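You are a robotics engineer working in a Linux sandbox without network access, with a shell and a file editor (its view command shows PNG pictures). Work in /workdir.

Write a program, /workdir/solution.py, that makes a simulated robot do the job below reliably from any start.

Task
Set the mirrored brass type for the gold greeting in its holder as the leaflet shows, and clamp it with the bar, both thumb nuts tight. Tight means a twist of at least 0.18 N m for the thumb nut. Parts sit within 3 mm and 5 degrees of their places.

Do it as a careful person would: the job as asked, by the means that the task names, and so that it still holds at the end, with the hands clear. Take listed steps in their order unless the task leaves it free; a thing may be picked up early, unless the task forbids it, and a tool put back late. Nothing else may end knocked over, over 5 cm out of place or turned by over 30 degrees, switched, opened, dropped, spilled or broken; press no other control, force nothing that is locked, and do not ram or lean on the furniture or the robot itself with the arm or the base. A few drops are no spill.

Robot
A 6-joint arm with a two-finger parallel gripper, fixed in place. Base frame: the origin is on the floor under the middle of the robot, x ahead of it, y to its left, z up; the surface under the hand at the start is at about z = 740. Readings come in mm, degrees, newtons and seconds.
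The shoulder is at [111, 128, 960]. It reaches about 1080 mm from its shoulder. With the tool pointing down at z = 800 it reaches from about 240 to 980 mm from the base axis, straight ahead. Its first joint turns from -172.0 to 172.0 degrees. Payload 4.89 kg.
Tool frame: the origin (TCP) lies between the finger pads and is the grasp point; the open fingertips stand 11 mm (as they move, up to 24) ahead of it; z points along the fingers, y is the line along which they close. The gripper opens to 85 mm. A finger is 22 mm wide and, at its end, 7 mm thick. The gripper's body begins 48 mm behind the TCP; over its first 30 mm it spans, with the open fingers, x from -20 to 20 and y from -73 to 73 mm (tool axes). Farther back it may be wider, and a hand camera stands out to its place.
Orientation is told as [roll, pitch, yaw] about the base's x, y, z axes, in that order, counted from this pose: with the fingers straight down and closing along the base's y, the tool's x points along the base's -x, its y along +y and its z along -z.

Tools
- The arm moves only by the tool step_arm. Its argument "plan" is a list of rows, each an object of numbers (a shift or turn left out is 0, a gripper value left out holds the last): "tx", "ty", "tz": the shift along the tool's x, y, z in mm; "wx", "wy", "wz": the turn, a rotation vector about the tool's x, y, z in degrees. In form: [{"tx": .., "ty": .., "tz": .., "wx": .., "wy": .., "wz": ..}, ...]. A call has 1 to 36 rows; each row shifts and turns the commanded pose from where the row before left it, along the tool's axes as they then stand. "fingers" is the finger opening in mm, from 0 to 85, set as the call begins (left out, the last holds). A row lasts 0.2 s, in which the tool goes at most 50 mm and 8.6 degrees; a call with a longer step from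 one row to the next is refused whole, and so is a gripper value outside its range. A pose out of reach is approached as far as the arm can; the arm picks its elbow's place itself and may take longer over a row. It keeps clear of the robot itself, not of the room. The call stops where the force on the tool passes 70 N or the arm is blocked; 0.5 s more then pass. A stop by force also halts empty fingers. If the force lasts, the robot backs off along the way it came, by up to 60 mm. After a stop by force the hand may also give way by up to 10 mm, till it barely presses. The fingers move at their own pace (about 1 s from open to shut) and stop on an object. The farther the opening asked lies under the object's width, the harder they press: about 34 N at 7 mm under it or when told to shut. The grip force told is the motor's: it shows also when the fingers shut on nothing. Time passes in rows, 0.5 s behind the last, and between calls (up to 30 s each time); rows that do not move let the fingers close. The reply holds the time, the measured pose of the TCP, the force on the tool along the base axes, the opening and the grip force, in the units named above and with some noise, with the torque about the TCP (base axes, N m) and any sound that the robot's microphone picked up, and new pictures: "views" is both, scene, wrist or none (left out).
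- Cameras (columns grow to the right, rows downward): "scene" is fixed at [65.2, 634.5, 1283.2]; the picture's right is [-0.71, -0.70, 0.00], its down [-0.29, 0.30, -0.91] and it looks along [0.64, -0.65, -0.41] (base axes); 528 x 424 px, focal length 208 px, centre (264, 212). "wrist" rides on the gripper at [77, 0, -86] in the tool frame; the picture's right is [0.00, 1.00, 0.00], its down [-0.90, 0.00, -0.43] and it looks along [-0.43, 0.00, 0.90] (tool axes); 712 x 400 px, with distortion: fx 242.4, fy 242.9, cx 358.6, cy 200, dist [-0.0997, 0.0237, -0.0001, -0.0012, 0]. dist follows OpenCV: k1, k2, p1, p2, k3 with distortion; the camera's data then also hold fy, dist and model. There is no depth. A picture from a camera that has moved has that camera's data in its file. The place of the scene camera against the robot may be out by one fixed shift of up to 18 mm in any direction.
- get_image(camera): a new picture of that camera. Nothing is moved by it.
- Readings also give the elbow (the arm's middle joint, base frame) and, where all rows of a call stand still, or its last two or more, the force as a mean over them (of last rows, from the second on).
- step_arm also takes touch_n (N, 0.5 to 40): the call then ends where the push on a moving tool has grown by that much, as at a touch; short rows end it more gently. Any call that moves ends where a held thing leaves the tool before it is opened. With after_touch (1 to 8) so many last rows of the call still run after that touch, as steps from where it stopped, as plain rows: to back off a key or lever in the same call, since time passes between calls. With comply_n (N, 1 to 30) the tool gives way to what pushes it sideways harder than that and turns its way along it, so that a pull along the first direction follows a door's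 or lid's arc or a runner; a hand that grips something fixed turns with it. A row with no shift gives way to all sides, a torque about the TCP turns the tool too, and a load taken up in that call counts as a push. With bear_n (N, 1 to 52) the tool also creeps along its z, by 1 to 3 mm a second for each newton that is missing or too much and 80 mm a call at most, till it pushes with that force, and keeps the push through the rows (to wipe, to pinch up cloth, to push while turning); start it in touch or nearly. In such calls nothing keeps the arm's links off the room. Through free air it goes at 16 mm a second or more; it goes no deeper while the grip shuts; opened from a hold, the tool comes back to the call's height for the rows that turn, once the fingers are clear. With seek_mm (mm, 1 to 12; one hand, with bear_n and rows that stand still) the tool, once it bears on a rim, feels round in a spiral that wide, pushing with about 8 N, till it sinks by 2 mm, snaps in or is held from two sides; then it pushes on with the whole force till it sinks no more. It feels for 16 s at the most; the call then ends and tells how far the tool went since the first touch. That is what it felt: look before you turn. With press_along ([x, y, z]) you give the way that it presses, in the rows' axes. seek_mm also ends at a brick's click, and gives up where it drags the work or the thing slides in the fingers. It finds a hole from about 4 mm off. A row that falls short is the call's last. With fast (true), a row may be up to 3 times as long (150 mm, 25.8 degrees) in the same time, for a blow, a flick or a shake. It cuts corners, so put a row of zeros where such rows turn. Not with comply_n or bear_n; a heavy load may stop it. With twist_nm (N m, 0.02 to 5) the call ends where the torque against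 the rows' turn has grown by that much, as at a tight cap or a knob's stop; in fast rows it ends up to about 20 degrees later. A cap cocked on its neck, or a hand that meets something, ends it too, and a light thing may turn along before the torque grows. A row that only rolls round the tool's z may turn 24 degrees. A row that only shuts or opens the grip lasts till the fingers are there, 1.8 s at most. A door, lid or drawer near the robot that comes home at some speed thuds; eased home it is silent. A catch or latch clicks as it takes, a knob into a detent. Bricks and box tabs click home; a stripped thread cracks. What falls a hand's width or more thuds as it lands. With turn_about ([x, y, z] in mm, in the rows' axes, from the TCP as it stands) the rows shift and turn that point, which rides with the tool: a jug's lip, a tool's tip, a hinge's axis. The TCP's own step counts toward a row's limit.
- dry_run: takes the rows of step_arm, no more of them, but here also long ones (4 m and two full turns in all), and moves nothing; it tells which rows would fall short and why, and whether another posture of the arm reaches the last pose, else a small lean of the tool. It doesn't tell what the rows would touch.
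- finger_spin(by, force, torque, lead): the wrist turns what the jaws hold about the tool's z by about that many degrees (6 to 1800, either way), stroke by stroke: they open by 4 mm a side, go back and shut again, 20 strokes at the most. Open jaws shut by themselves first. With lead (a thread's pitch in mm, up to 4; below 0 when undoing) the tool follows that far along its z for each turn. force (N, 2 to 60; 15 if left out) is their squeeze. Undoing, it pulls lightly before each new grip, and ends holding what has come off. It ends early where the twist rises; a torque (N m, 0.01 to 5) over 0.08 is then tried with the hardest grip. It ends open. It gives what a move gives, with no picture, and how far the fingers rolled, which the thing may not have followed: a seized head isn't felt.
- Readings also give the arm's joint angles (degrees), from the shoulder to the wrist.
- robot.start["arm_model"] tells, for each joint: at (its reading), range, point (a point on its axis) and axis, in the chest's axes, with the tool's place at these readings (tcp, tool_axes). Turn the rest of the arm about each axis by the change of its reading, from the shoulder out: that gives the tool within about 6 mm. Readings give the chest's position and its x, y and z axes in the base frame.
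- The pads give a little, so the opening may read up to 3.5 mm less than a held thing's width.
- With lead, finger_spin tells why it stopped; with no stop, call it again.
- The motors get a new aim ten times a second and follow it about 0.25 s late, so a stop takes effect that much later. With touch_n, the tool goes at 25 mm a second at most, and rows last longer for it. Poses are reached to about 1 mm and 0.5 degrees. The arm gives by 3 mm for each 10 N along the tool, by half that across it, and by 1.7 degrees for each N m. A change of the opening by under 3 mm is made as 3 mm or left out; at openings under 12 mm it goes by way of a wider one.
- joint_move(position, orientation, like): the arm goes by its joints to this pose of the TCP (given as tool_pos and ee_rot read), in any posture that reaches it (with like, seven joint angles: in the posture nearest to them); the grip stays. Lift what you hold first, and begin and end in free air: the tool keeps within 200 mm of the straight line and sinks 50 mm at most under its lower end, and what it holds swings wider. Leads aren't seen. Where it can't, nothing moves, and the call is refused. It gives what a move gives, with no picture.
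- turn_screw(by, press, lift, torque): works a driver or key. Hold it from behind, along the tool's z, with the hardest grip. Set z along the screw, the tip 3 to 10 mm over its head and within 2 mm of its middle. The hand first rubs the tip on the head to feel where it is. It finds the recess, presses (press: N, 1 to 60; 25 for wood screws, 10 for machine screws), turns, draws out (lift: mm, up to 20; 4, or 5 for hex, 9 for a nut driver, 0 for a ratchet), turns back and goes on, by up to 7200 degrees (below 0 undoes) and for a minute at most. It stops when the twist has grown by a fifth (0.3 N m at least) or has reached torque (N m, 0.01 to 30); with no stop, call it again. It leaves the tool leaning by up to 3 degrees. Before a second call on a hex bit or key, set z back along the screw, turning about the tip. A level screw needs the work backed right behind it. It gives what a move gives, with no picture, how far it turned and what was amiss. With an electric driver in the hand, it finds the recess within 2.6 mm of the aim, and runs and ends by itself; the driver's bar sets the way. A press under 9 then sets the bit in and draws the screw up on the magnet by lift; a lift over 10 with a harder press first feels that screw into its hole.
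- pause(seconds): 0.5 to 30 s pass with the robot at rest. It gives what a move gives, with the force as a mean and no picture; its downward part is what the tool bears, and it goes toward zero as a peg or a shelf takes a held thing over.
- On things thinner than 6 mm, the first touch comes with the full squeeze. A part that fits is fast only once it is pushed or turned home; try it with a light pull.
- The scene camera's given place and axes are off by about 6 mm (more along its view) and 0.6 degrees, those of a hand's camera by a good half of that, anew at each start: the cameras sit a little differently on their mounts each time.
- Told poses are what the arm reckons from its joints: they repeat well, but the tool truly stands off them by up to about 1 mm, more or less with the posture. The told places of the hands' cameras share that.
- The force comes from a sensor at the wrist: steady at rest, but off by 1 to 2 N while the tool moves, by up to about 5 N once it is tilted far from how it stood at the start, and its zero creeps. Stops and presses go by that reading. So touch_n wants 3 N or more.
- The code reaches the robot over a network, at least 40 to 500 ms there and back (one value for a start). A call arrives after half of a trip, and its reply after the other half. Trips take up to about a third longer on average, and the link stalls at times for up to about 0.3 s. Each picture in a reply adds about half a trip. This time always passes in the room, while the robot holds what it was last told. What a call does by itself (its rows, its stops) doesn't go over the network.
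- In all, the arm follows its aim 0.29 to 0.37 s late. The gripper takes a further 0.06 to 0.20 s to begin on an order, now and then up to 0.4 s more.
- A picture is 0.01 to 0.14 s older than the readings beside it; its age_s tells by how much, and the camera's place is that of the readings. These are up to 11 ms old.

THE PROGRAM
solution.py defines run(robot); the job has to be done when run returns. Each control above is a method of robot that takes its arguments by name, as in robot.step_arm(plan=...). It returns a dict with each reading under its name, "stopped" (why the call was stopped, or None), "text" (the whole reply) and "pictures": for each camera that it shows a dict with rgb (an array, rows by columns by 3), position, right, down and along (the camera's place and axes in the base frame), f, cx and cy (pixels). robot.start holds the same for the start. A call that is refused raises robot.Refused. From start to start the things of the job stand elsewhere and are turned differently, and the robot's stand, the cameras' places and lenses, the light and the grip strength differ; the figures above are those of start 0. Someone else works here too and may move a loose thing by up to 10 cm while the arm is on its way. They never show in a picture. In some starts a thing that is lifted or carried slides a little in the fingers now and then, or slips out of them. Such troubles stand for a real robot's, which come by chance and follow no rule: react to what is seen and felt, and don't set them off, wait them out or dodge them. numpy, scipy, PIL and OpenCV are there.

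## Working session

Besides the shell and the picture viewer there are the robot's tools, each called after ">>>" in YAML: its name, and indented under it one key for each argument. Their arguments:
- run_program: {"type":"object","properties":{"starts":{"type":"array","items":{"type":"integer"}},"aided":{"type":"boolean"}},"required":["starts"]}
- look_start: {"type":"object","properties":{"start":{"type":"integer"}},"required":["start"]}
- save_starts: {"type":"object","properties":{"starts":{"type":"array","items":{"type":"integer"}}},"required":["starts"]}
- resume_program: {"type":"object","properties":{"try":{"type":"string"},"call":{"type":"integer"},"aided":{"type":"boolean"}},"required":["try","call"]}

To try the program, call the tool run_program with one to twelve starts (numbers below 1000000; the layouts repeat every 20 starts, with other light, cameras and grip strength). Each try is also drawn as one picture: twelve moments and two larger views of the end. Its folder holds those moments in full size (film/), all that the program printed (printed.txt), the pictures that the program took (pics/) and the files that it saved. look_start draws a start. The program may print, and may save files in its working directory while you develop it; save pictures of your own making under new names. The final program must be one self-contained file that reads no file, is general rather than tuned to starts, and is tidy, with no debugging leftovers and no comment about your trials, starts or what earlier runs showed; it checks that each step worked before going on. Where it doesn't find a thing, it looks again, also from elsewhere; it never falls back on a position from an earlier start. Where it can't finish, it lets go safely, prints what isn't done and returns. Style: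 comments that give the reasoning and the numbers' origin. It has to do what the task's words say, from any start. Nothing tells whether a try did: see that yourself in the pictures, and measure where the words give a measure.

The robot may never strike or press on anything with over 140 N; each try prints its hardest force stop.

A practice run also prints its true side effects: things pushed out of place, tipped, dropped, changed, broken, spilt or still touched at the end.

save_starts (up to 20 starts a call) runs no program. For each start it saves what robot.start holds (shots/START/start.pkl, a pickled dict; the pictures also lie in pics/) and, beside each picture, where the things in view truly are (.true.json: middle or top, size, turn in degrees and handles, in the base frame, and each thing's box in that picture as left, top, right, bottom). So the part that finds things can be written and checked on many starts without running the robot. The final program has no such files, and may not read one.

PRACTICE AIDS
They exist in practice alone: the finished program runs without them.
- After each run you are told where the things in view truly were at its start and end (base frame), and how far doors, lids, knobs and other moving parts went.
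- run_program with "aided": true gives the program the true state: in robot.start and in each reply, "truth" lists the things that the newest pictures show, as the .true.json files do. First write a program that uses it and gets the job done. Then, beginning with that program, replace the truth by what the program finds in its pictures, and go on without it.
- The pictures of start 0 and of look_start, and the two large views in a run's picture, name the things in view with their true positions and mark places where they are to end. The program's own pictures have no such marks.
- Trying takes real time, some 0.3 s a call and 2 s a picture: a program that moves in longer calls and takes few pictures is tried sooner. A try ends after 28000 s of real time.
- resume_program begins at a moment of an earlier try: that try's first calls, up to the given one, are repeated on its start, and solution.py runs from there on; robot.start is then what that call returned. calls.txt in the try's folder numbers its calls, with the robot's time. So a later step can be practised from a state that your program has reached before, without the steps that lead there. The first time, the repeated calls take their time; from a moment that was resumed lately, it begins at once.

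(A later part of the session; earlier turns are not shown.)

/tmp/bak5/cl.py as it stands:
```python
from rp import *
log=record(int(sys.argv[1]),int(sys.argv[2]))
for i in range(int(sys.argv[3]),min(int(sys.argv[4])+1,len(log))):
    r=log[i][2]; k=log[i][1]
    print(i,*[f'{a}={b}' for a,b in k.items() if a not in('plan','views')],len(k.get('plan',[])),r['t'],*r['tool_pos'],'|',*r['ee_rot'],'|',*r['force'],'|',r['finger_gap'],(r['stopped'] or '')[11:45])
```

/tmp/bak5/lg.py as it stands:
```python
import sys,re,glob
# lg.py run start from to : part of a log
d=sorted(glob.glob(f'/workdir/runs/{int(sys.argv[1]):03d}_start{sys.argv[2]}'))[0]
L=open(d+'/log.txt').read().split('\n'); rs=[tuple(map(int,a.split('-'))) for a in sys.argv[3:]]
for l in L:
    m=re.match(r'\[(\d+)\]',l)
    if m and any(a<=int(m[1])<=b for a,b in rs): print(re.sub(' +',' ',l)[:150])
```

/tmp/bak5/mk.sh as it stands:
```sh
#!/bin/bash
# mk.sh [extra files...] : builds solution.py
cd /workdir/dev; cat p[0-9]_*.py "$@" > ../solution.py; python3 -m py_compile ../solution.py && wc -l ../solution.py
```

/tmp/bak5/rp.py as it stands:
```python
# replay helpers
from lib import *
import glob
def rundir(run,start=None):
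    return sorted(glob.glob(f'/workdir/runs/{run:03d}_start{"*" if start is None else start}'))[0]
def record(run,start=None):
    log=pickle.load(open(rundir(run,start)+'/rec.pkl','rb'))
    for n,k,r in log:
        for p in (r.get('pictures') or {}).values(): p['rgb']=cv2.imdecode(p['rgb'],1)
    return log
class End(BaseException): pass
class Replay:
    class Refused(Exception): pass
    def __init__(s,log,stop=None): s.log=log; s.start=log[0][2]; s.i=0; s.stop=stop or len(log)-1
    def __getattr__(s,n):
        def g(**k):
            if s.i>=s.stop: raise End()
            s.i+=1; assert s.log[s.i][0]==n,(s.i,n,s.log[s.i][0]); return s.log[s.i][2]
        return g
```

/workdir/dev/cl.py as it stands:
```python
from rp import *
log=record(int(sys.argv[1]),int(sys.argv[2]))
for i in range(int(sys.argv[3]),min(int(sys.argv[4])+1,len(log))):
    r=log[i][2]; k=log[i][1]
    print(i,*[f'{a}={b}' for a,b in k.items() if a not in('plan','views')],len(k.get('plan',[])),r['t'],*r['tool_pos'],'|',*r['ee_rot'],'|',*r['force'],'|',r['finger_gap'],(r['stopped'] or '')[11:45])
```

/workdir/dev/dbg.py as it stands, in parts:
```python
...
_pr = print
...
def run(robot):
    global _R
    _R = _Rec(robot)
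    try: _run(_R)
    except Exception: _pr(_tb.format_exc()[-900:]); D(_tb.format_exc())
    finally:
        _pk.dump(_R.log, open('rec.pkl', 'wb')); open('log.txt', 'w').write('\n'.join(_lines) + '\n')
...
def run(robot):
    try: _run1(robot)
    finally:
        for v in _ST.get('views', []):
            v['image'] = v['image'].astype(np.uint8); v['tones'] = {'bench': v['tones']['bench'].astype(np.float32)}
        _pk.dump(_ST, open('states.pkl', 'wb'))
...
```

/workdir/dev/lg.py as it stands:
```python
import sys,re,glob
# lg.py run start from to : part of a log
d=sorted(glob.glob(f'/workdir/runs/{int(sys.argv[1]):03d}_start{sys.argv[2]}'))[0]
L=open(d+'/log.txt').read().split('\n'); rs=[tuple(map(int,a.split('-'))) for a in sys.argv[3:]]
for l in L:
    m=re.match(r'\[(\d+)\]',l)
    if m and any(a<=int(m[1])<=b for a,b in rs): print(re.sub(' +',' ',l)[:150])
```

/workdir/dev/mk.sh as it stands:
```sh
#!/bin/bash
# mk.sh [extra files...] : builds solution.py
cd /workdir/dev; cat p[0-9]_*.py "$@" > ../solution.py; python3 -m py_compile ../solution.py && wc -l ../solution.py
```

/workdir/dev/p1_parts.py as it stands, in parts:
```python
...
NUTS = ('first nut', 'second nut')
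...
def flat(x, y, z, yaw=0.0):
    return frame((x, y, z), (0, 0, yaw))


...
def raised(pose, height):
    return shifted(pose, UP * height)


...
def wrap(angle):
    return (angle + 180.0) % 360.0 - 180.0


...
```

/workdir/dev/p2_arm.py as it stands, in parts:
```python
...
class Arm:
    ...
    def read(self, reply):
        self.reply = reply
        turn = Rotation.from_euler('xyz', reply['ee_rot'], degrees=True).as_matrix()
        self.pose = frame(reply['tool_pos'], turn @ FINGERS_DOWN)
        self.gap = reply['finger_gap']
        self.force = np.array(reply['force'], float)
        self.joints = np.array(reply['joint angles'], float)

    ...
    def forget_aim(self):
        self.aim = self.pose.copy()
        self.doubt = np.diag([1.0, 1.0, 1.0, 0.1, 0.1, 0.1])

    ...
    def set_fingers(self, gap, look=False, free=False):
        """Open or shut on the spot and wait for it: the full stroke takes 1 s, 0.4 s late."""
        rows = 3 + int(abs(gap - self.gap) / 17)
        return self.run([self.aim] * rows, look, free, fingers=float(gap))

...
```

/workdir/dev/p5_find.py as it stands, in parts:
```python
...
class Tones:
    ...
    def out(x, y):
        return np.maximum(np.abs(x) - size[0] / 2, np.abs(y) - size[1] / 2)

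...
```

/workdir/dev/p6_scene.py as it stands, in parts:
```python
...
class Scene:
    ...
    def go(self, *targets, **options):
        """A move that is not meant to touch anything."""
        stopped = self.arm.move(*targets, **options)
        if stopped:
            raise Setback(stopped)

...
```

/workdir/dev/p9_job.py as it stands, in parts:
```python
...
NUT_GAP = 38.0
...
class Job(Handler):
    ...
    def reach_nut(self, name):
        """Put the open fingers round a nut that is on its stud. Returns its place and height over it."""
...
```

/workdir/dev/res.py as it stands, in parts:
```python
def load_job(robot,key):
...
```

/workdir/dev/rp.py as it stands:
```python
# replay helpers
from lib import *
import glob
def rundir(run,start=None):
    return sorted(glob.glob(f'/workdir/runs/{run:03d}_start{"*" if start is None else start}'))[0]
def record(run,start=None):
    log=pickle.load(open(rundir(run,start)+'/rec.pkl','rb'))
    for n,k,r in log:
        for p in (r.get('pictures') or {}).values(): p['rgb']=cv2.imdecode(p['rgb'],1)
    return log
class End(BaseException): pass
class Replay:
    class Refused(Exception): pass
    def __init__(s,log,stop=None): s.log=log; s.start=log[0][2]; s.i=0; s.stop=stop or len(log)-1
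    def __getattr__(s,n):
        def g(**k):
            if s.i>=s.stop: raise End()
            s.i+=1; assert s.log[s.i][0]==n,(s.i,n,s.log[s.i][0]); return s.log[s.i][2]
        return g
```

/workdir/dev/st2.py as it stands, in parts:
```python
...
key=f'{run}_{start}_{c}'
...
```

```bash
cd /workdir/dev && cat st2.py res.py cont.py; tail -n 3 ../runs/051_start401/calls.txt; tail -n 22 ../runs/051_start401/log.txt | cut -c1-150
```

```text
# st2.py RUN START CALL : state at the last step begun at or before that call (numbers of log.txt); prints the call to resume at
import sys,glob,pickle
run,start,call=map(int,sys.argv[1:4])
d=sorted(glob.glob(f'/workdir/runs/{run:03d}_start{start}'))[0]
A=pickle.load(open(d+'/states.pkl','rb')); n=len(pickle.load(open(d+'/rec.pkl','rb')))-1
c=max(k for k in A if isinstance(k,int) and k<=call)
import re
total=max(int(m) for m in re.findall(r'^\s*(\d+)',open(d+'/calls.txt').read(),re.M))
key=f'{run}_{start}_{c}'
pickle.dump(dict(A[c],views=A['views'],start=A['start']),open(f'/workdir/dev/state_{key}.pkl','wb')); open('/workdir/dev/key.txt','w').write(key)
print(key,'resume at',c+total-n,A[c]['done'],A[c]['held'])

def load_job(robot,key):
    S=_pk.load(open(f'/workdir/dev/state_{key}.pkl','rb'))
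    robot.start=dict(S['start'],**robot.start); robot.start.setdefault('pictures',{})
    j=Job(robot)
    for k in ('poses','last_seen','done','held','in_hand','bench'): setattr(j,k,S[k])
    j.screwed=S.get('screwed',set()); j.tight=S.get('tight',[])
    def obj(c,d):
        o=c.__new__(c); o.__dict__.update(d); return o
    j.survey_views=[obj(View,dict(v,tones=obj(Tones,v['tones']))) for v in S['views']]
    j.grip=S['grip'] and obj(Grip,S['grip'])
    j.arm.mount,j.arm.aim,j.arm.doubt=S['mount'],S['aim'],S['doubt']
    return j
def _run(robot):
    j=load_job(robot,open('/workdir/dev/key.txt').read().strip())
    j.survey=lambda: None
    globals()['Job']=lambda r: j
    _run0(robot)
273 969.9 s step_arm
274 975.7 s step_arm
275 977.4 s step_arm
[240]    STOP step_arm stopped in row 17: the torque grew by the amount asked; the commanded   0.26 -0.24 34.80
[242] tighten_nut first nut t 887.40
[243]    fit follow_holder  [ 0.5 -1.4 -0.5  0.   0.  -0.2] 0.93
[243]    fit reach_nut ['first nut'] [ 0.  -0.1  0.8  0.   0.  -0. ] 0.88
[243]    fit reach_nut ['first nut'] [-0.1 -0.1 -3.8  0.   0.  -0. ] 0.88
[248]    STOP step_arm   0.26 0.17 35.30
[252]    STOP step_arm stopped in row 5: the torque grew by the amount asked; the commanded p  0.26 -0.10 34.50
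[254] tighten_nut second nut t 920.90
[255]    fit follow_holder  [-0.2  1.4 -0.5  0.   0.   0.2] 0.91
[255]    fit reach_nut ['second nut'] [-0.   0.2 -0.4  0.   0.   0. ] 0.82
[255]    fit reach_nut ['second nut'] [-0.1  0.2 -5.1  0.   0.   0. ] 0.82
[260]    STOP step_arm stopped in row 7: the torque grew by the amount asked; the commanded p  0.26 -0.23 34.80
[262] tighten_nut first nut t 937.20
[263]    fit follow_holder  [ 0.2 -1.2 -0.5  0.   0.  -0.2] 0.91
[263]    fit reach_nut ['first nut'] [ 0.  -0.1  0.6  0.   0.  -0. ] 0.83
[263]    fit reach_nut ['first nut'] [-0.1 -0.1 -4.   0.   0.  -0. ] 0.85
[268]    STOP step_arm stopped in row 5: the torque grew by the amount asked; the commanded p  0.26 -0.24 34.70
[270] review t 953.20
[274]    fit sits bar [-0.7  0.6 -1.  -0.2 -0.2 -0.2] 0.86
[274]    fit sits first nut [ 0.3 -0.1 -0.  -0.7 -0.7  0. ] 0.94
[274]    fit sits second nut [ 0.3 -0.1 -0.8  0.5 -0.8 -0.1] 0.79
[275] !! The type is set and clamped, both nuts tight.
```

```bash
cd /workdir/dev && cat > probe.py <<'E'

def _run(robot):
    j=load_job(robot,open('/workdir/dev/key.txt').read().strip())
    a=j.arm; a.forget_aim()
    for name in NUTS:
        j.reach_nut(name)
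        a.run([a.aim]*4,free=False); zero=a.reply['moment'][2]
        a.set_fingers(0); y0=a.reply['ee_rot'][2]; out=[]
        for i in range(12):
            p=a.aim@flat(0,0,0,1.0 if i<6 else 2.0)
            a.run([p]+[p]*3,free=False)
            out.append('%.1f:%.2f'%(wrap(y0-a.reply['ee_rot'][2]),a.reply['moment'][2]-zero))
        _pr(name,'grip',a.reply['gripper_force'],' '.join(out))
        a.set_fingers(NUT_GAP); j.go(raised(a.aim,55),step_mm=15)
E
python3 st2.py 51 401 270; ./mk.sh dbg.py res.py probe.py
```

```text
51_401_262 resume at 262 ['star', 'W', 'I', 'T', 'H', 'L', 'O', 'V', 'E', 'heart', 'bar', 'first nut', 'second nut'] None
2223 ../solution.py
```

>>> resume_program:
  try: "051_start401"
  call: 275

```text
start 401: the program ran to its end; ended at 1043 s after 38 calls; force stops 0; side effects: none; picture: runs/052_start401/film.png
truly, at the start (base frame, mm): type holder middle [666.0, 190.0, 760.0], turned 35.0 degrees; brass star block middle [505.0, 256.0, 763.0], turned -55.0 degrees; letter w block middle [436.0, 355.0, 763.0], turned -55.0 degrees; letter i block middle [639.0, 351.0, 763.0], turned -55.0 degrees; letter t block middle [572.0, 304.0, 763.0], turned -55.0 degrees; letter h block middle [605.0, 400.0, 763.0], turned -55.0 degrees; letter l block middle [503.0, 402.0, 763.0], turned -55.0 degrees; letter o block middle [538.0, 353.0, 763.0], turned -55.0 degrees; letter v block middle [402.0, 404.0, 763.0], turned -55.0 degrees; letter e block middle [570.0, 449.0, 763.0], turned -55.0 degrees; brass heart block middle [471.0, 306.0, 763.0], turned -55.0 degrees; clamp bar middle [862.0, 61.0, 764.0], turned 43.0 degrees; thumb nut middle [1020.0, 110.0, 746.0], turned 78.0 degrees; thumb nut middle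 [926.0, 197.0, 746.0], turned 139.0 degrees; type board middle [521.0, 377.0, 746.0], turned -55.0 degrees; letter k block middle [469.0, 451.0, 763.0], turned -55.0 degrees
truly, at the end (base frame, mm): type holder middle [666.0, 190.0, 760.0], turned 35.0 degrees; brass star block middle [635.0, 141.0, 768.0], turned -145.0 degrees; letter w block middle [660.0, 159.0, 768.0], turned -145.0 degrees; letter i block middle [681.0, 174.0, 768.0], turned -145.0 degrees; letter t block middle [698.0, 185.0, 768.0], turned -145.0 degrees; letter h block middle [720.0, 201.0, 768.0], turned -145.0 degrees; letter l block middle [608.0, 177.0, 768.0], turned -145.0 degrees; letter o block middle [628.0, 191.0, 768.0], turned -145.0 degrees; letter v block middle [651.0, 207.0, 768.0], turned -145.0 degrees; letter e block middle [672.0, 222.0, 768.0], turned -145.0 degrees; brass heart block middle [694.0, 237.0, 768.0], turned -145.0 degrees; clamp bar middle [666.0, 191.0, 765.0], turned 35.0 degrees; thumb nut middle [580.0, 130.0, 776.0], turned 54.0 degrees; thumb nut middle [752.0, 250.0, 776.0], turned -2.0 degrees; leaflet middle [905.0, 396.0, 873.0], turned -45.0 degrees; clamp board middle [883.0, 39.0, 749.0], turned -47.0 degrees
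first nut grip 34.6 0.5:0.16 1.6:0.20 2.4:0.26 3.5:0.18 4.6:0.20 5.7:0.09 7.6:0.25 9.6:0.22 11.5:0.26 13.8:0.16 15.4:0.27 17.7:0.16
second nut grip 34.6 0.7:0.22 1.8:0.23 2.6:0.26 3.6:0.32 4.6:0.35 5.6:0.36 7.7:0.28 9.5:0.30 11.7:0.26 13.5:0.25 15.7:0.23 17.8:0.24
```

```bash
cd /workdir/dev; cat inject.py; ./mk.sh dbg.py inject.py
```

```text
# ---- DEV ONLY: the hand drops what it carries, to practise recovery ----
_rng = None; _drops = {}
_ar2 = Arm.run
def _drop_run(s, poses, look=False, free=True, **o):
    global _rng
    if _rng is None: _rng = np.random.default_rng(int(np.asarray(_R.start['pictures']['wrist']['rgb']).sum()))
    n = _J.held
    if n and not o and len(poses) >= 6 and _sy._getframe(3).f_code.co_name == 'travel' and _drops.get(n, 0) < 2 and _rng.random() < (0.3 if n in WIDTH else 0.45):
        _drops[n] = _drops.get(n, 0) + 1
        cut = int(len(poses) * _rng.random() ** 0.6 * 0.97)
        if cut and (r := _ar2(s, poses[:cut], False, False)): return r
        D('   DROP', n, s.pose[:3, 3])
        jolt = spin(_rng.normal(0, 3, 3) * (1, 1, 0.5))
        nxt = [frame(p[:3, 3], (jolt if i == 1 else np.eye(3)) @ p[:3, :3]) for i, p in enumerate((poses[cut:cut + 3] + poses[-1:] * 3)[:3])]
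        nxt = [p for a, b in zip([s.aim] + nxt, nxt) for p in s.line(a, b, 45)]
        _ar2(s, nxt, False, False, fingers=float(s.gap + 5))
        s.set_fingers(0)
        return 'dropped'
    return _ar2(s, poses, look, free, **o)
Arm.run = _drop_run
_pr0 = _pr
def print(*a):
    D('!!', *a)
    if 'dropped' not in a[0] and 'left the tool' not in a[0]: _pr(f'[{len(_R.log)-1}]', *a, sum(_drops.values()) if 'Setback' not in a[0] else '')
2222 ../solution.py
```

>>> run_program:
  starts: [432,433,434,435,436,437,438,439]

```text
start 432: the program ran to its end; ended at 1747 s after 536 calls; force stops 0; side effects: none; picture: runs/053_start432/film.png
truly, at the start (base frame, mm): type holder middle [553.0, -430.0, 760.0], turned 163.0 degrees; brass star block middle [515.0, -205.0, 763.0], turned -97.0 degrees; letter w block middle [529.0, -86.0, 763.0], turned -97.0 degrees; letter i block middle [678.0, -224.0, 763.0], turned -97.0 degrees; letter t block middle [597.0, -214.0, 763.0], turned -97.0 degrees; letter h block middle [685.0, -164.0, 763.0], turned -97.0 degrees; letter l block middle [611.0, -95.0, 763.0], turned -97.0 degrees; letter o block middle [604.0, -155.0, 763.0], turned -97.0 degrees; letter v block middle [536.0, -26.0, 763.0], turned -97.0 degrees; letter e block middle [692.0, -104.0, 763.0], turned -97.0 degrees; brass heart block middle [522.0, -145.0, 763.0], turned -97.0 degrees; clamp bar middle [606.0, -617.0, 764.0], turned -3.0 degrees; thumb nut middle [697.0, -661.0, 755.0], turned -47.0 degrees; thumb nut middle [654.0, -563.0, 751.0], turned -169.0 degrees; type board middle [607.0, -125.0, 746.0], turned -97.0 degrees; letter k block middle [618.0, -35.0, 763.0], turned -97.0 degrees
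truly, at the end (base frame, mm): type holder middle [553.0, -430.0, 760.0], turned 163.0 degrees; brass star block middle [495.0, -435.0, 768.0], turned 163.0 degrees; letter w block middle [524.0, -444.0, 768.0], turned 163.0 degrees; letter i block middle [549.0, -452.0, 768.0], turned 163.0 degrees; letter t block middle [568.0, -458.0, 768.0], turned 163.0 degrees; letter h block middle [594.0, -466.0, 768.0], turned 163.0 degrees; letter l block middle [507.0, -392.0, 768.0], turned 163.0 degrees; letter o block middle [531.0, -399.0, 768.0], turned 163.0 degrees; letter v block middle [558.0, -407.0, 768.0], turned 163.0 degrees; letter e block middle [581.0, -415.0, 768.0], turned 163.0 degrees; brass heart block middle [607.0, -423.0, 768.0], turned 163.0 degrees; clamp bar middle [553.0, -429.0, 765.0], turned -17.0 degrees; thumb nut middle [453.0, -398.0, 776.0], turned 4.0 degrees; thumb nut middle [653.0, -461.0, 776.0], turned -130.0 degrees; clamp board middle [605.0, -647.0, 749.0], turned -93.0 degrees; leaflet middle [868.0, -429.0, 873.0], turned -92.0 degrees
[112] Setback: the L is not where it was 
[203] Setback: the L is not in the fingers 
[420] Setback: the second nut went down past the start of the thread 
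[425] Setback: the second nut has to be turned over 
[536] The type is set and clamped, both nuts tight. 9

start 433: the program ran to its end; ended at 545 s after 160 calls; force stops 0; side effects: none; picture: runs/053_start433/film.png
truly, at the start (base frame, mm): type holder middle [608.0, 310.0, 760.0], turned -40.0 degrees; brass star block middle [455.0, 420.0, 763.0], turned -41.0 degrees; letter w block middle [365.0, 499.0, 763.0], turned -41.0 degrees; letter i block middle [563.0, 544.0, 763.0], turned -41.0 degrees; letter t block middle [509.0, 482.0, 763.0], turned -41.0 degrees; letter h block middle [518.0, 583.0, 763.0], turned -41.0 degrees; letter l block middle [419.0, 561.0, 763.0], turned -41.0 degrees; letter o block middle [464.0, 521.0, 763.0], turned -41.0 degrees; letter v block middle [320.0, 538.0, 763.0], turned -41.0 degrees; letter e block middle [473.0, 623.0, 763.0], turned -41.0 degrees; brass heart block middle [410.0, 460.0, 763.0], turned -41.0 degrees; clamp bar middle [800.0, 196.0, 764.0], turned 45.0 degrees; thumb nut middle [824.0, 295.0, 752.0], turned 146.0 degrees; thumb nut middle [849.0, 337.0, 746.0], turned 145.0 degrees; clamp board middle [821.0, 175.0, 749.0], turned -45.0 degrees
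truly, at the end (base frame, mm): type holder middle [608.0, 310.0, 760.0], turned -40.0 degrees; brass star block middle [553.0, 327.0, 768.0], turned 140.0 degrees; letter w block middle [597.0, 289.0, 774.0], turned 36.0 degrees; letter i block middle [563.0, 544.0, 763.0], turned -41.0 degrees; letter t block middle [509.0, 482.0, 763.0], turned -41.0 degrees; letter h block middle [518.0, 583.0, 763.0], turned -41.0 degrees; letter l block middle [419.0, 561.0, 763.0], turned -41.0 degrees; letter o block middle [464.0, 521.0, 763.0], turned -41.0 degrees; letter v block middle [320.0, 538.0, 763.0], turned -41.0 degrees; letter e block middle [473.0, 623.0, 763.0], turned -41.0 degrees; brass heart block middle [410.0, 460.0, 763.0], turned -41.0 degrees; clamp bar middle [800.0, 196.0, 764.0], turned 45.0 degrees; clamp board middle [821.0, 175.0, 749.0], turned -45.0 degrees; leaflet middle [821.0, 558.0, 873.0], turned -45.0 degrees; type board middle [441.0, 541.0, 746.0], turned -41.0 degrees
[55] Setback: the fingers met something on the way to the W 
[68] Setback: the fingers met something on the way to the W 
[81] Setback: the fingers met something on the way to the W 
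[94] Setback: the fingers met something on the way to the W 
[107] Setback: the fingers met something on the way to the W 
[120] Setback: the fingers met something on the way to the W 
[133] Setback: the fingers met something on the way to the W 
[146] Setback: the fingers met something on the way to the W 
[159] Setback: the fingers met something on the way to the W 
[159] Cannot go on: the same step failed ten times 1
[160] Not done: W not in place, I not in place, T not in place, H not in place, L not in place, O not in place, V not in place, E not in place, heart not in place, bar not in place, first nut not in place, second nut not in place, first nut not tight, second nut not tight 1

start 434: the program ran to its end; ended at 1418 s after 386 calls; force stops 0; side effects: none; picture: runs/053_start434/film.png
truly, at the start (base frame, mm): type holder middle [557.0, -287.0, 760.0], turned -2.0 degrees; brass star block middle [514.0, -149.0, 763.0], turned -81.0 degrees; letter w block middle [495.0, -30.0, 763.0], turned -81.0 degrees; letter i block middle [676.0, -123.0, 763.0], turned -81.0 degrees; letter t block middle [595.0, -136.0, 763.0], turned -81.0 degrees; letter h block middle [667.0, -64.0, 763.0], turned -81.0 degrees; letter l block middle [576.0, -17.0, 763.0], turned -81.0 degrees; letter o block middle [586.0, -77.0, 763.0], turned -81.0 degrees; letter v block middle [486.0, 29.0, 763.0], turned -81.0 degrees; letter e block middle [657.0, -4.0, 763.0], turned -81.0 degrees; brass heart block middle [505.0, -90.0, 763.0], turned -81.0 degrees; clamp bar middle [625.0, -565.0, 764.0], turned -5.0 degrees; thumb nut middle [706.0, -529.0, 755.0], turned -130.0 degrees
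truly, at the end (base frame, mm): type holder middle [557.0, -287.0, 760.0], turned -2.0 degrees; brass star block middle [503.0, -308.0, 768.0], turned 178.0 degrees; letter w block middle [533.0, -309.0, 768.0], turned 178.0 degrees; letter i block middle [559.0, -310.0, 768.0], turned 178.0 degrees; letter t block middle [579.0, -310.0, 768.0], turned 178.0 degrees; letter h block middle [607.0, -311.0, 768.0], turned 178.0 degrees; letter l block middle [502.0, -263.0, 768.0], turned 178.0 degrees; letter o block middle [528.0, -264.0, 768.0], turned 178.0 degrees; letter v block middle [556.0, -265.0, 768.0], turned 178.0 degrees; letter e block middle [581.0, -266.0, 768.0], turned 178.0 degrees; brass heart block middle [607.0, -267.0, 768.0], turned 178.0 degrees; clamp bar middle [557.0, -287.0, 765.0], turned -2.0 degrees; thumb nut middle [452.0, -284.0, 776.0], turned -166.0 degrees; thumb nut middle [662.0, -291.0, 776.0], turned 21.0 degrees; type board middle [581.0, -47.0, 746.0], turned -81.0 degrees; leaflet middle [874.0, -400.0, 873.0], turned -91.0 degrees
[28] Setback: the star is not in the fingers 
[286] Setback: the second nut went down past the start of the thread 
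[291] Setback: the second nut has to be turned over 
[386] The type is set and clamped, both nuts tight. 3

start 435: the program ran to its end; ended at 1951 s after 544 calls; force stops 0; side effects: none; picture: runs/053_start435/film.png
truly, at the start (base frame, mm): type holder middle [582.0, -219.0, 760.0], turned -26.0 degrees; brass star block middle [548.0, -30.0, 763.0], turned -78.0 degrees; letter w block middle [523.0, 87.0, 763.0], turned -78.0 degrees; letter i block middle [709.0, 4.0, 763.0], turned -78.0 degrees; letter t block middle [629.0, -13.0, 763.0], turned -78.0 degrees; letter h block middle [696.0, 63.0, 763.0], turned -78.0 degrees; letter l block middle [479.0, 210.0, 756.0], turned 113.0 degrees; letter o block middle [616.0, 46.0, 763.0], turned -78.0 degrees; letter v block middle [511.0, 146.0, 763.0], turned -78.0 degrees; letter e block middle [684.0, 121.0, 763.0], turned -78.0 degrees; brass heart block middle [536.0, 28.0, 763.0], turned -78.0 degrees; clamp bar middle [625.0, -431.0, 764.0], turned -2.0 degrees; thumb nut middle [719.0, -507.0, 755.0], turned -6.0 degrees; thumb nut middle [624.0, -492.0, 755.0], turned 74.0 degrees; letter k block middle [591.0, 163.0, 763.0], turned -78.0 degrees; letter a block middle [671.0, 180.0, 763.0], turned -78.0 degrees
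truly, at the end (base frame, mm): type holder middle [582.0, -219.0, 760.0], turned -26.0 degrees; brass star block middle [524.0, -215.0, 768.0], turned 154.0 degrees; letter w block middle [552.0, -229.0, 768.0], turned 154.0 degrees; letter i block middle [575.0, -240.0, 768.0], turned 154.0 degrees; letter t block middle [593.0, -249.0, 768.0], turned 154.0 degrees; letter h block middle [618.0, -260.0, 768.0], turned 154.0 degrees; letter l block middle [542.0, -174.0, 768.0], turned 154.0 degrees; letter o block middle [565.0, -185.0, 768.0], turned 154.0 degrees; letter v block middle [590.0, -197.0, 768.0], turned 154.0 degrees; letter e block middle [612.0, -208.0, 768.0], turned 154.0 degrees; brass heart block middle [636.0, -220.0, 768.0], turned 154.0 degrees; clamp bar middle [582.0, -218.0, 765.0], turned -26.0 degrees; thumb nut middle [676.0, -265.0, 776.0], turned -116.0 degrees; thumb nut middle [488.0, -173.0, 776.0], turned 124.0 degrees; leaflet middle [870.0, -210.0, 873.0], turned -90.0 degrees; clamp board middle [624.0, -461.0, 749.0], turned -92.0 degrees
[544] The type is set and clamped, both nuts tight. 9

start 436: the program ran to its end; ended at 1269 s after 362 calls; force stops 0; side effects: none; picture: runs/053_start436/film.png
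truly, at the start (base frame, mm): type holder middle [737.0, 303.0, 760.0], turned 40.0 degrees; brass star block middle [559.0, 360.0, 763.0], turned -53.0 degrees; letter w block middle [486.0, 456.0, 763.0], turned -53.0 degrees; letter i block middle [690.0, 460.0, 763.0], turned -53.0 degrees; letter t block middle [624.0, 410.0, 763.0], turned -53.0 degrees; letter h block middle [653.0, 507.0, 763.0], turned -53.0 degrees; letter l block middle [552.0, 505.0, 763.0], turned -53.0 degrees; letter o block middle [588.0, 458.0, 763.0], turned -53.0 degrees; letter v block middle [450.0, 504.0, 763.0], turned -53.0 degrees; letter e block middle [617.0, 555.0, 763.0], turned -53.0 degrees; brass heart block middle [523.0, 408.0, 763.0], turned -53.0 degrees; clamp bar middle [944.0, 140.0, 764.0], turned 43.0 degrees; orange t-shirt middle [214.0, 735.0, 776.0], its own corners (two of the hem, then the upper outer ends) [[273.0, 682.0, 745.0], [216.0, 727.0, 745.0], [249.0, 839.0, 745.0], [198.0, 641.0, 745.0]], the middle of its top edge [171.0, 810.0, 749.0], 20% lying open; garment tub middle [223.0, 739.0, 782.0], turned 45.0 degrees; letter k block middle [515.0, 553.0, 763.0], turned -53.0 degrees
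truly, at the end (base frame, mm): type holder middle [737.0, 303.0, 760.0], turned 40.0 degrees; brass star block middle [710.0, 252.0, 768.0], turned -140.0 degrees; letter w block middle [734.0, 271.0, 768.0], turned -140.0 degrees; letter i block middle [753.0, 288.0, 768.0], turned -140.0 degrees; letter t block middle [769.0, 301.0, 768.0], turned -140.0 degrees; letter h block middle [789.0, 319.0, 768.0], turned -140.0 degrees; letter l block middle [680.0, 285.0, 768.0], turned -140.0 degrees; letter o block middle [699.0, 301.0, 768.0], turned -140.0 degrees; letter v block middle [720.0, 319.0, 768.0], turned -140.0 degrees; letter e block middle [740.0, 335.0, 768.0], turned -140.0 degrees; brass heart block middle [760.0, 352.0, 768.0], turned -140.0 degrees; clamp bar middle [736.0, 304.0, 765.0], turned 40.0 degrees; thumb nut middle [817.0, 371.0, 776.0], turned -136.0 degrees; thumb nut middle [656.0, 236.0, 776.0], turned 169.0 degrees; leaflet middle [951.0, 487.0, 873.0], turned -45.0 degrees; type board middle [570.0, 482.0, 746.0], turned -53.0 degrees
[362] The type is set and clamped, both nuts tight. 3

start 437: the program ran to its end; ended at 1205 s after 398 calls; force stops 0; side effects: none; picture: runs/053_start437/film.png
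truly, at the start (base frame, mm): type holder middle [682.0, 314.0, 760.0], turned -25.0 degrees; brass star block middle [470.0, 393.0, 763.0], turned -45.0 degrees; letter w block middle [385.0, 479.0, 763.0], turned -45.0 degrees; letter i block middle [586.0, 509.0, 763.0], turned -45.0 degrees; letter t block middle [528.0, 451.0, 763.0], turned -45.0 degrees; letter h block middle [544.0, 551.0, 763.0], turned -45.0 degrees; letter l block middle [444.0, 536.0, 763.0], turned -45.0 degrees; letter o block middle [486.0, 494.0, 763.0], turned -45.0 degrees; letter v block middle [343.0, 521.0, 763.0], turned -45.0 degrees; letter e block middle [502.0, 594.0, 763.0], turned -45.0 degrees; brass heart block middle [428.0, 436.0, 763.0], turned -45.0 degrees; clamp bar middle [831.0, 173.0, 764.0], turned 45.0 degrees; thumb nut middle [974.0, 213.0, 753.0], turned -74.0 degrees; thumb nut middle [876.0, 90.0, 755.0], turned 54.0 degrees; letter k block middle [401.0, 579.0, 763.0], turned -45.0 degrees; type board middle [465.0, 515.0, 746.0], turned -45.0 degrees
truly, at the end (base frame, mm): type holder middle [682.0, 314.0, 760.0], turned -25.0 degrees; brass star block middle [624.0, 316.0, 768.0], turned 155.0 degrees; letter w block middle [652.0, 303.0, 768.0], turned 155.0 degrees; letter i block middle [675.0, 293.0, 768.0], turned 155.0 degrees; letter t block middle [694.0, 284.0, 768.0], turned 155.0 degrees; letter h block middle [719.0, 273.0, 768.0], turned 155.0 degrees; letter l block middle [641.0, 358.0, 768.0], turned 155.0 degrees; letter o block middle [664.0, 347.0, 768.0], turned 155.0 degrees; letter v block middle [689.0, 335.0, 768.0], turned 155.0 degrees; letter e block middle [712.0, 325.0, 768.0], turned 155.0 degrees; brass heart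 block middle [736.0, 314.0, 768.0], turned 156.0 degrees; clamp bar middle [682.0, 314.0, 765.0], turned 155.0 degrees; thumb nut middle [974.0, 213.0, 753.0], turned -74.0 degrees; thumb nut middle [658.0, 291.0, 790.0], turned 71.0 degrees
[333] Setback: the bar is not in the fingers 
[397] Cannot go on: the first nut was not found 7
[398] Not done: first nut not in place, second nut not in place, first nut not tight, second nut not tight 7

start 438: the program ran to its end; ended at 1607 s after 449 calls; force stops 0; side effects: none; picture: runs/053_start438/film.png
truly, at the start (base frame, mm): type holder middle [594.0, -308.0, 760.0], turned 110.0 degrees; brass star block middle [499.0, -92.0, 763.0], turned -98.0 degrees; letter w block middle [516.0, 27.0, 763.0], turned -98.0 degrees; letter i block middle [661.0, -115.0, 763.0], turned -98.0 degrees; letter t block middle [580.0, -104.0, 763.0], turned -98.0 degrees; letter h block middle [670.0, -56.0, 763.0], turned -98.0 degrees; letter l block middle [597.0, 15.0, 763.0], turned -98.0 degrees; letter o block middle [589.0, -44.0, 763.0], turned -98.0 degrees; letter v block middle [525.0, 86.0, 763.0], turned -98.0 degrees; letter e block middle [678.0, 3.0, 763.0], turned -98.0 degrees; brass heart block middle [508.0, -33.0, 763.0], turned -98.0 degrees; clamp bar middle [610.0, -515.0, 764.0], turned 1.0 degrees; thumb nut middle [576.0, -618.0, 755.0], turned 119.0 degrees; thumb nut middle [671.0, -605.0, 755.0], turned 12.0 degrees; letter k block middle [606.0, 74.0, 763.0], turned -98.0 degrees; type board middle [593.0, -15.0, 746.0], turned -98.0 degrees
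truly, at the end (base frame, mm): type holder middle [594.0, -308.0, 760.0], turned 110.0 degrees; brass star block middle [554.0, -266.0, 768.0], turned 110.0 degrees; letter w block middle [565.0, -295.0, 768.0], turned 110.0 degrees; letter i block middle [574.0, -319.0, 768.0], turned -70.0 degrees; letter t block middle [581.0, -338.0, 768.0], turned 110.0 degrees; letter h block middle [591.0, -363.0, 768.0], turned 110.0 degrees; letter l block middle [596.0, -249.0, 768.0], turned 110.0 degrees; letter o block middle [605.0, -272.0, 768.0], turned 110.0 degrees; letter v block middle [614.0, -299.0, 768.0], turned 110.0 degrees; letter e block middle [623.0, -322.0, 768.0], turned 110.0 degrees; brass heart block middle [632.0, -347.0, 768.0], turned 110.0 degrees; clamp bar middle [595.0, -309.0, 765.0], turned -70.0 degrees; thumb nut middle [558.0, -210.0, 776.0], turned 160.0 degrees; thumb nut middle [631.0, -407.0, 776.0], turned -125.0 degrees; leaflet middle [862.0, -308.0, 873.0], turned -87.0 degrees; clamp board middle [611.0, -545.0, 749.0], turned -89.0 degrees
[285] Setback: the bar is not in the fingers 
[449] The type is set and clamped, both nuts tight. 8

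start 439: the program ran to its end; ended at 1655 s after 457 calls; force stops 0; side effects: none; picture: runs/053_start439/film.png
truly, at the start (base frame, mm): type holder middle [714.0, 191.0, 760.0], turned -91.0 degrees; brass star block middle [560.0, 324.0, 763.0], turned -35.0 degrees; letter w block middle [462.0, 394.0, 763.0], turned -35.0 degrees; letter i block middle [655.0, 458.0, 763.0], turned -35.0 degrees; letter t block middle [608.0, 391.0, 763.0], turned -35.0 degrees; letter h block middle [606.0, 492.0, 763.0], turned -35.0 degrees; letter l block middle [510.0, 460.0, 763.0], turned -35.0 degrees; letter o block middle [444.0, 567.0, 756.0], turned 147.0 degrees; letter v block middle [414.0, 428.0, 763.0], turned -35.0 degrees; letter e block middle [558.0, 527.0, 763.0], turned -35.0 degrees; brass heart block middle [511.0, 359.0, 763.0], turned -35.0 degrees; clamp bar middle [906.0, 104.0, 764.0], turned 49.0 degrees; thumb nut middle [942.0, 62.0, 755.0], turned 41.0 degrees; thumb nut middle [948.0, 215.0, 755.0], turned 83.0 degrees; orange t-shirt middle [179.0, 699.0, 776.0], its own corners (two of the hem, then the upper outer ends) [[238.0, 646.0, 745.0], [181.0, 692.0, 745.0], [213.0, 804.0, 745.0], [163.0, 606.0, 745.0]], the middle of its top edge [135.0, 775.0, 749.0], 20% lying open; garment tub middle [187.0, 704.0, 782.0], turned 45.0 degrees
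truly, at the end (base frame, mm): type holder middle [714.0, 191.0, 760.0], turned -91.0 degrees; brass star block middle [735.0, 137.0, 768.0], turned -91.0 degrees; letter w block middle [736.0, 167.0, 768.0], turned -91.0 degrees; letter i block middle [736.0, 193.0, 768.0], turned 89.0 degrees; letter t block middle [736.0, 213.0, 768.0], turned -91.0 degrees; letter h block middle [737.0, 241.0, 768.0], turned 89.0 degrees; letter l block middle [691.0, 136.0, 768.0], turned -91.0 degrees; letter o block middle [691.0, 161.0, 768.0], turned 89.0 degrees; letter v block middle [691.0, 189.0, 768.0], turned -91.0 degrees; letter e block middle [692.0, 214.0, 768.0], turned -91.0 degrees; brass heart block middle [692.0, 240.0, 768.0], turned -91.0 degrees; clamp bar middle [713.0, 190.0, 765.0], turned 89.0 degrees; thumb nut middle [712.0, 86.0, 776.0], turned 69.0 degrees; thumb nut middle [715.0, 296.0, 776.0], turned 52.0 degrees; clamp board middle [929.0, 84.0, 749.0], turned -41.0 degrees; leaflet middle [941.0, 427.0, 873.0], turned -44.0 degrees
[77] Setback: the I is not where it was 
[386] Setback: the second nut is not in the fingers 
[457] The type is set and clamped, both nuts tight. 5
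```

```bash
cd /workdir/dev && cat pic.py; python3 lg.py 53 433 38-82 | cut -c1-170; python3 cl.py 53 433 50 56; python3 lg.py 53 437 345-398 | cut -c1-170 | head -70
```

```text
from rp import *
log=record(int(sys.argv[1]),int(sys.argv[2])); ims=[]
for i in map(int,sys.argv[3:]):
    while 'wrist' not in (log[i][2].get('pictures') or {}): i+=1
    im=log[i][2]['pictures']['wrist']['rgb'][:,:,::-1].copy()
    cv2.putText(im,str(i),(5,20),0,0.7,(255,255,255),2); ims.append(im)
mont(ims,2 if len(ims)>1 else 1)
[40] DROP W [567.1 315.6 837.1]
[42] !! Setback: dropped
[42] recover t 139.20
[44] search W t 141.40
[45] examine W [603.5 292.6 758. ] t 144.20
[48] find_pose [584.7 299.9 775.4] tilt 93.10 yaw 38.73 share 0.74 vote 0.8882406
[48] fit examine ['W'] [-0. -1.2 0.7 -0. 0. 0. ] 0.33
[48] review t 155.30
[50] set_block W 1 t 167.70
[50] spot [747.7 -70.5] [177.7 609.5] [597.7 149.5]
[50] grip [10.4 0. 34.3] lean 45.10 44.00 False at [584.7 299.9 775.4]
[52] fit confirm W [ 0.2 0.2 -0.3 0.2 -0.6 -0.2] 0.91
[55] !! Setback: the fingers met something on the way to the W
[55] recover t 183.40
[57] search W t 185.80
[58] examine W [604. 292.9 758. ] t 190.80
[61] find_pose [584.6 299.5 776.2] tilt 93.26 yaw 37.25 share 0.72 vote 0.8935969
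[61] fit examine ['W'] [ 0. -1.3 0.6 0.4 -0. 0. ] 0.30
[61] review t 202.00
[63] fit sits star [ 0.4 -0.7 1.5 0. 0. -0.2] 0.99
[63] set_block W 2 t 212.90
[63] spot [747.8 -70.6] [177.8 609.4] [597.8 149.4]
[63] grip [10.4 0. 34.3] lean 44.98 44.00 False at [584.6 299.5 776.2]
[65] fit confirm W [-0.2 -0.3 -0.3 0.1 -0.5 -1.1] 0.91
[68] !! Setback: the fingers met something on the way to the W
[68] recover t 228.00
[70] search W t 230.40
[71] examine W [604.1 293.7 758. ] t 235.50
[74] find_pose [584.6 299.6 775.9] tilt 93.25 yaw 37.14 share 0.74 vote 0.88924414
[74] fit examine ['W'] [ 0. -1.4 0.7 0.4 0. 0. ] 0.30
[74] review t 246.60
[76] fit sits star [ 0.4 -0.7 1.6 0. 0. -0.1] 0.99
[76] set_block W 3 t 258.20
[76] spot [747.7 -70.7] [177.7 609.3] [597.7 149.3]
[76] grip [10.4 0. 34.3] lean 44.99 44.00 False at [584.6 299.6 775.9]
[78] fit confirm W [-0.1 -0.2 -0.4 0.3 -0.5 -1. ] 0.91
[81] !! Setback: the fingers met something on the way to the W
[81] recover t 273.70
50 24 167.7 604.1 304.7 893.0 | -0.1 -0.1 -130.8 | 0.0 0.2 0.0 | 0.0 
51 fingers=44.0 36 176.9 641.9 268.5 834.9 | 30.7 -30.0 106.7 | 1.2 -2.9 1.7 | 43.9 
52 fingers=44.0 4 178.4 645.4 265.6 830.5 | 20.0 -41.6 127.8 | 1.5 -2.1 2.2 | 43.9 
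53 fingers=44.0 4 180.2 627.5 273.3 799.0 | 20.3 -42.0 127.6 | 1.2 -3.1 1.7 | 43.9 
54 touch_n=6 6 182.3 615.3 278.8 786.7 | 20.2 -42.1 127.7 | 0.4 -2.2 3.1 | 43.9 row 6: the force on the tool chang
55 2 183.4 636.0 269.7 808.5 | 20.3 -42.0 127.6 | 0.6 -2.5 1.1 | 43.9 
56 2 184.5 635.9 269.8 808.3 | 20.3 -42.0 127.6 | 1.0 -2.5 1.4 | 43.9 
[349] put_down t 1069.60
[349] spot [602.5 174. ] [742.5 -96. ] [662.5 14. ]
[352] feel True [ 14.6 160.4 -17.3] yaw -125.35 F [ 0.3 0.5 -2. ] M [-0.8 0.4 0.1] gap 15.50
[354] search bar t 1082.60
[355] examine bar [593.4 171.3 764. ] t 1085.40
[358] find_pose [602.1 175.2 740.8] tilt 3.32 yaw 29.45 share 0.98 vote 0.9791411
[358] fit examine bar [-0. 0. 4. 0. -0. 0.] 0.97
[358] fit examine ['bar'] [ 0. -0. 0. 0. 0. -0.] 0.96
[358] grip [-20. 0. 29.4] lean 0.00 31.00 True at [602.2 174.9 740. ]
[359] fit confirm bar [-0.2 0.2 -0. -0. 0. -0. ] 0.62
[365] fit hover bar [ 0.2 0.3 -0. 0. 0.3 -0.2] 1.00
[365] fit follow_holder [-0.6 -0.9 0.5 0. 0. 0. ] 0.93
[370] feel True [-0.5 -0.5 19.2] yaw 179.78 F [-0.9 0.3 -1.5] M [-0.8 -1.7 0.1] gap 14.80
[374] fit sits bar [-0.7 -0.2 0.4 -0.4 -0. -0.2] 0.90
[374] fit follow_holder [ 0.9 0.8 -0.6 0. 0. 0. ] 0.99
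[374] fit sits bar [ 0.2 0.6 0.4 -0.8 -0. -0.2] 0.91
[374] run_nut_down first nut t 1140.80
[374] grip [ 0. 0. 26.5] lean 0.00 42.00 True at [876.5 90.4 749. ]
[375] fit confirm first nut [-0.1 -0.5 0. 0. -0. -0.1] 0.91
[381] DROP first nut [658.8 290.7 830.3]
[383] !! Setback: dropped
[383] recover t 1163.70
[385] search first nut t 1166.30
[397] !! Cannot go on: the first nut was not found
[398] !! Not done: first nut not in place, second nut not in place, first nut not tight, second nut not tight
```

```bash
cd /workdir/dev && python3 pic.py 53 433 46 47 48 52; cp /tmp/m.png /tmp/m1.png; python3 pic.py 53 437 386 387 388 389
```

```text
(no output)
```

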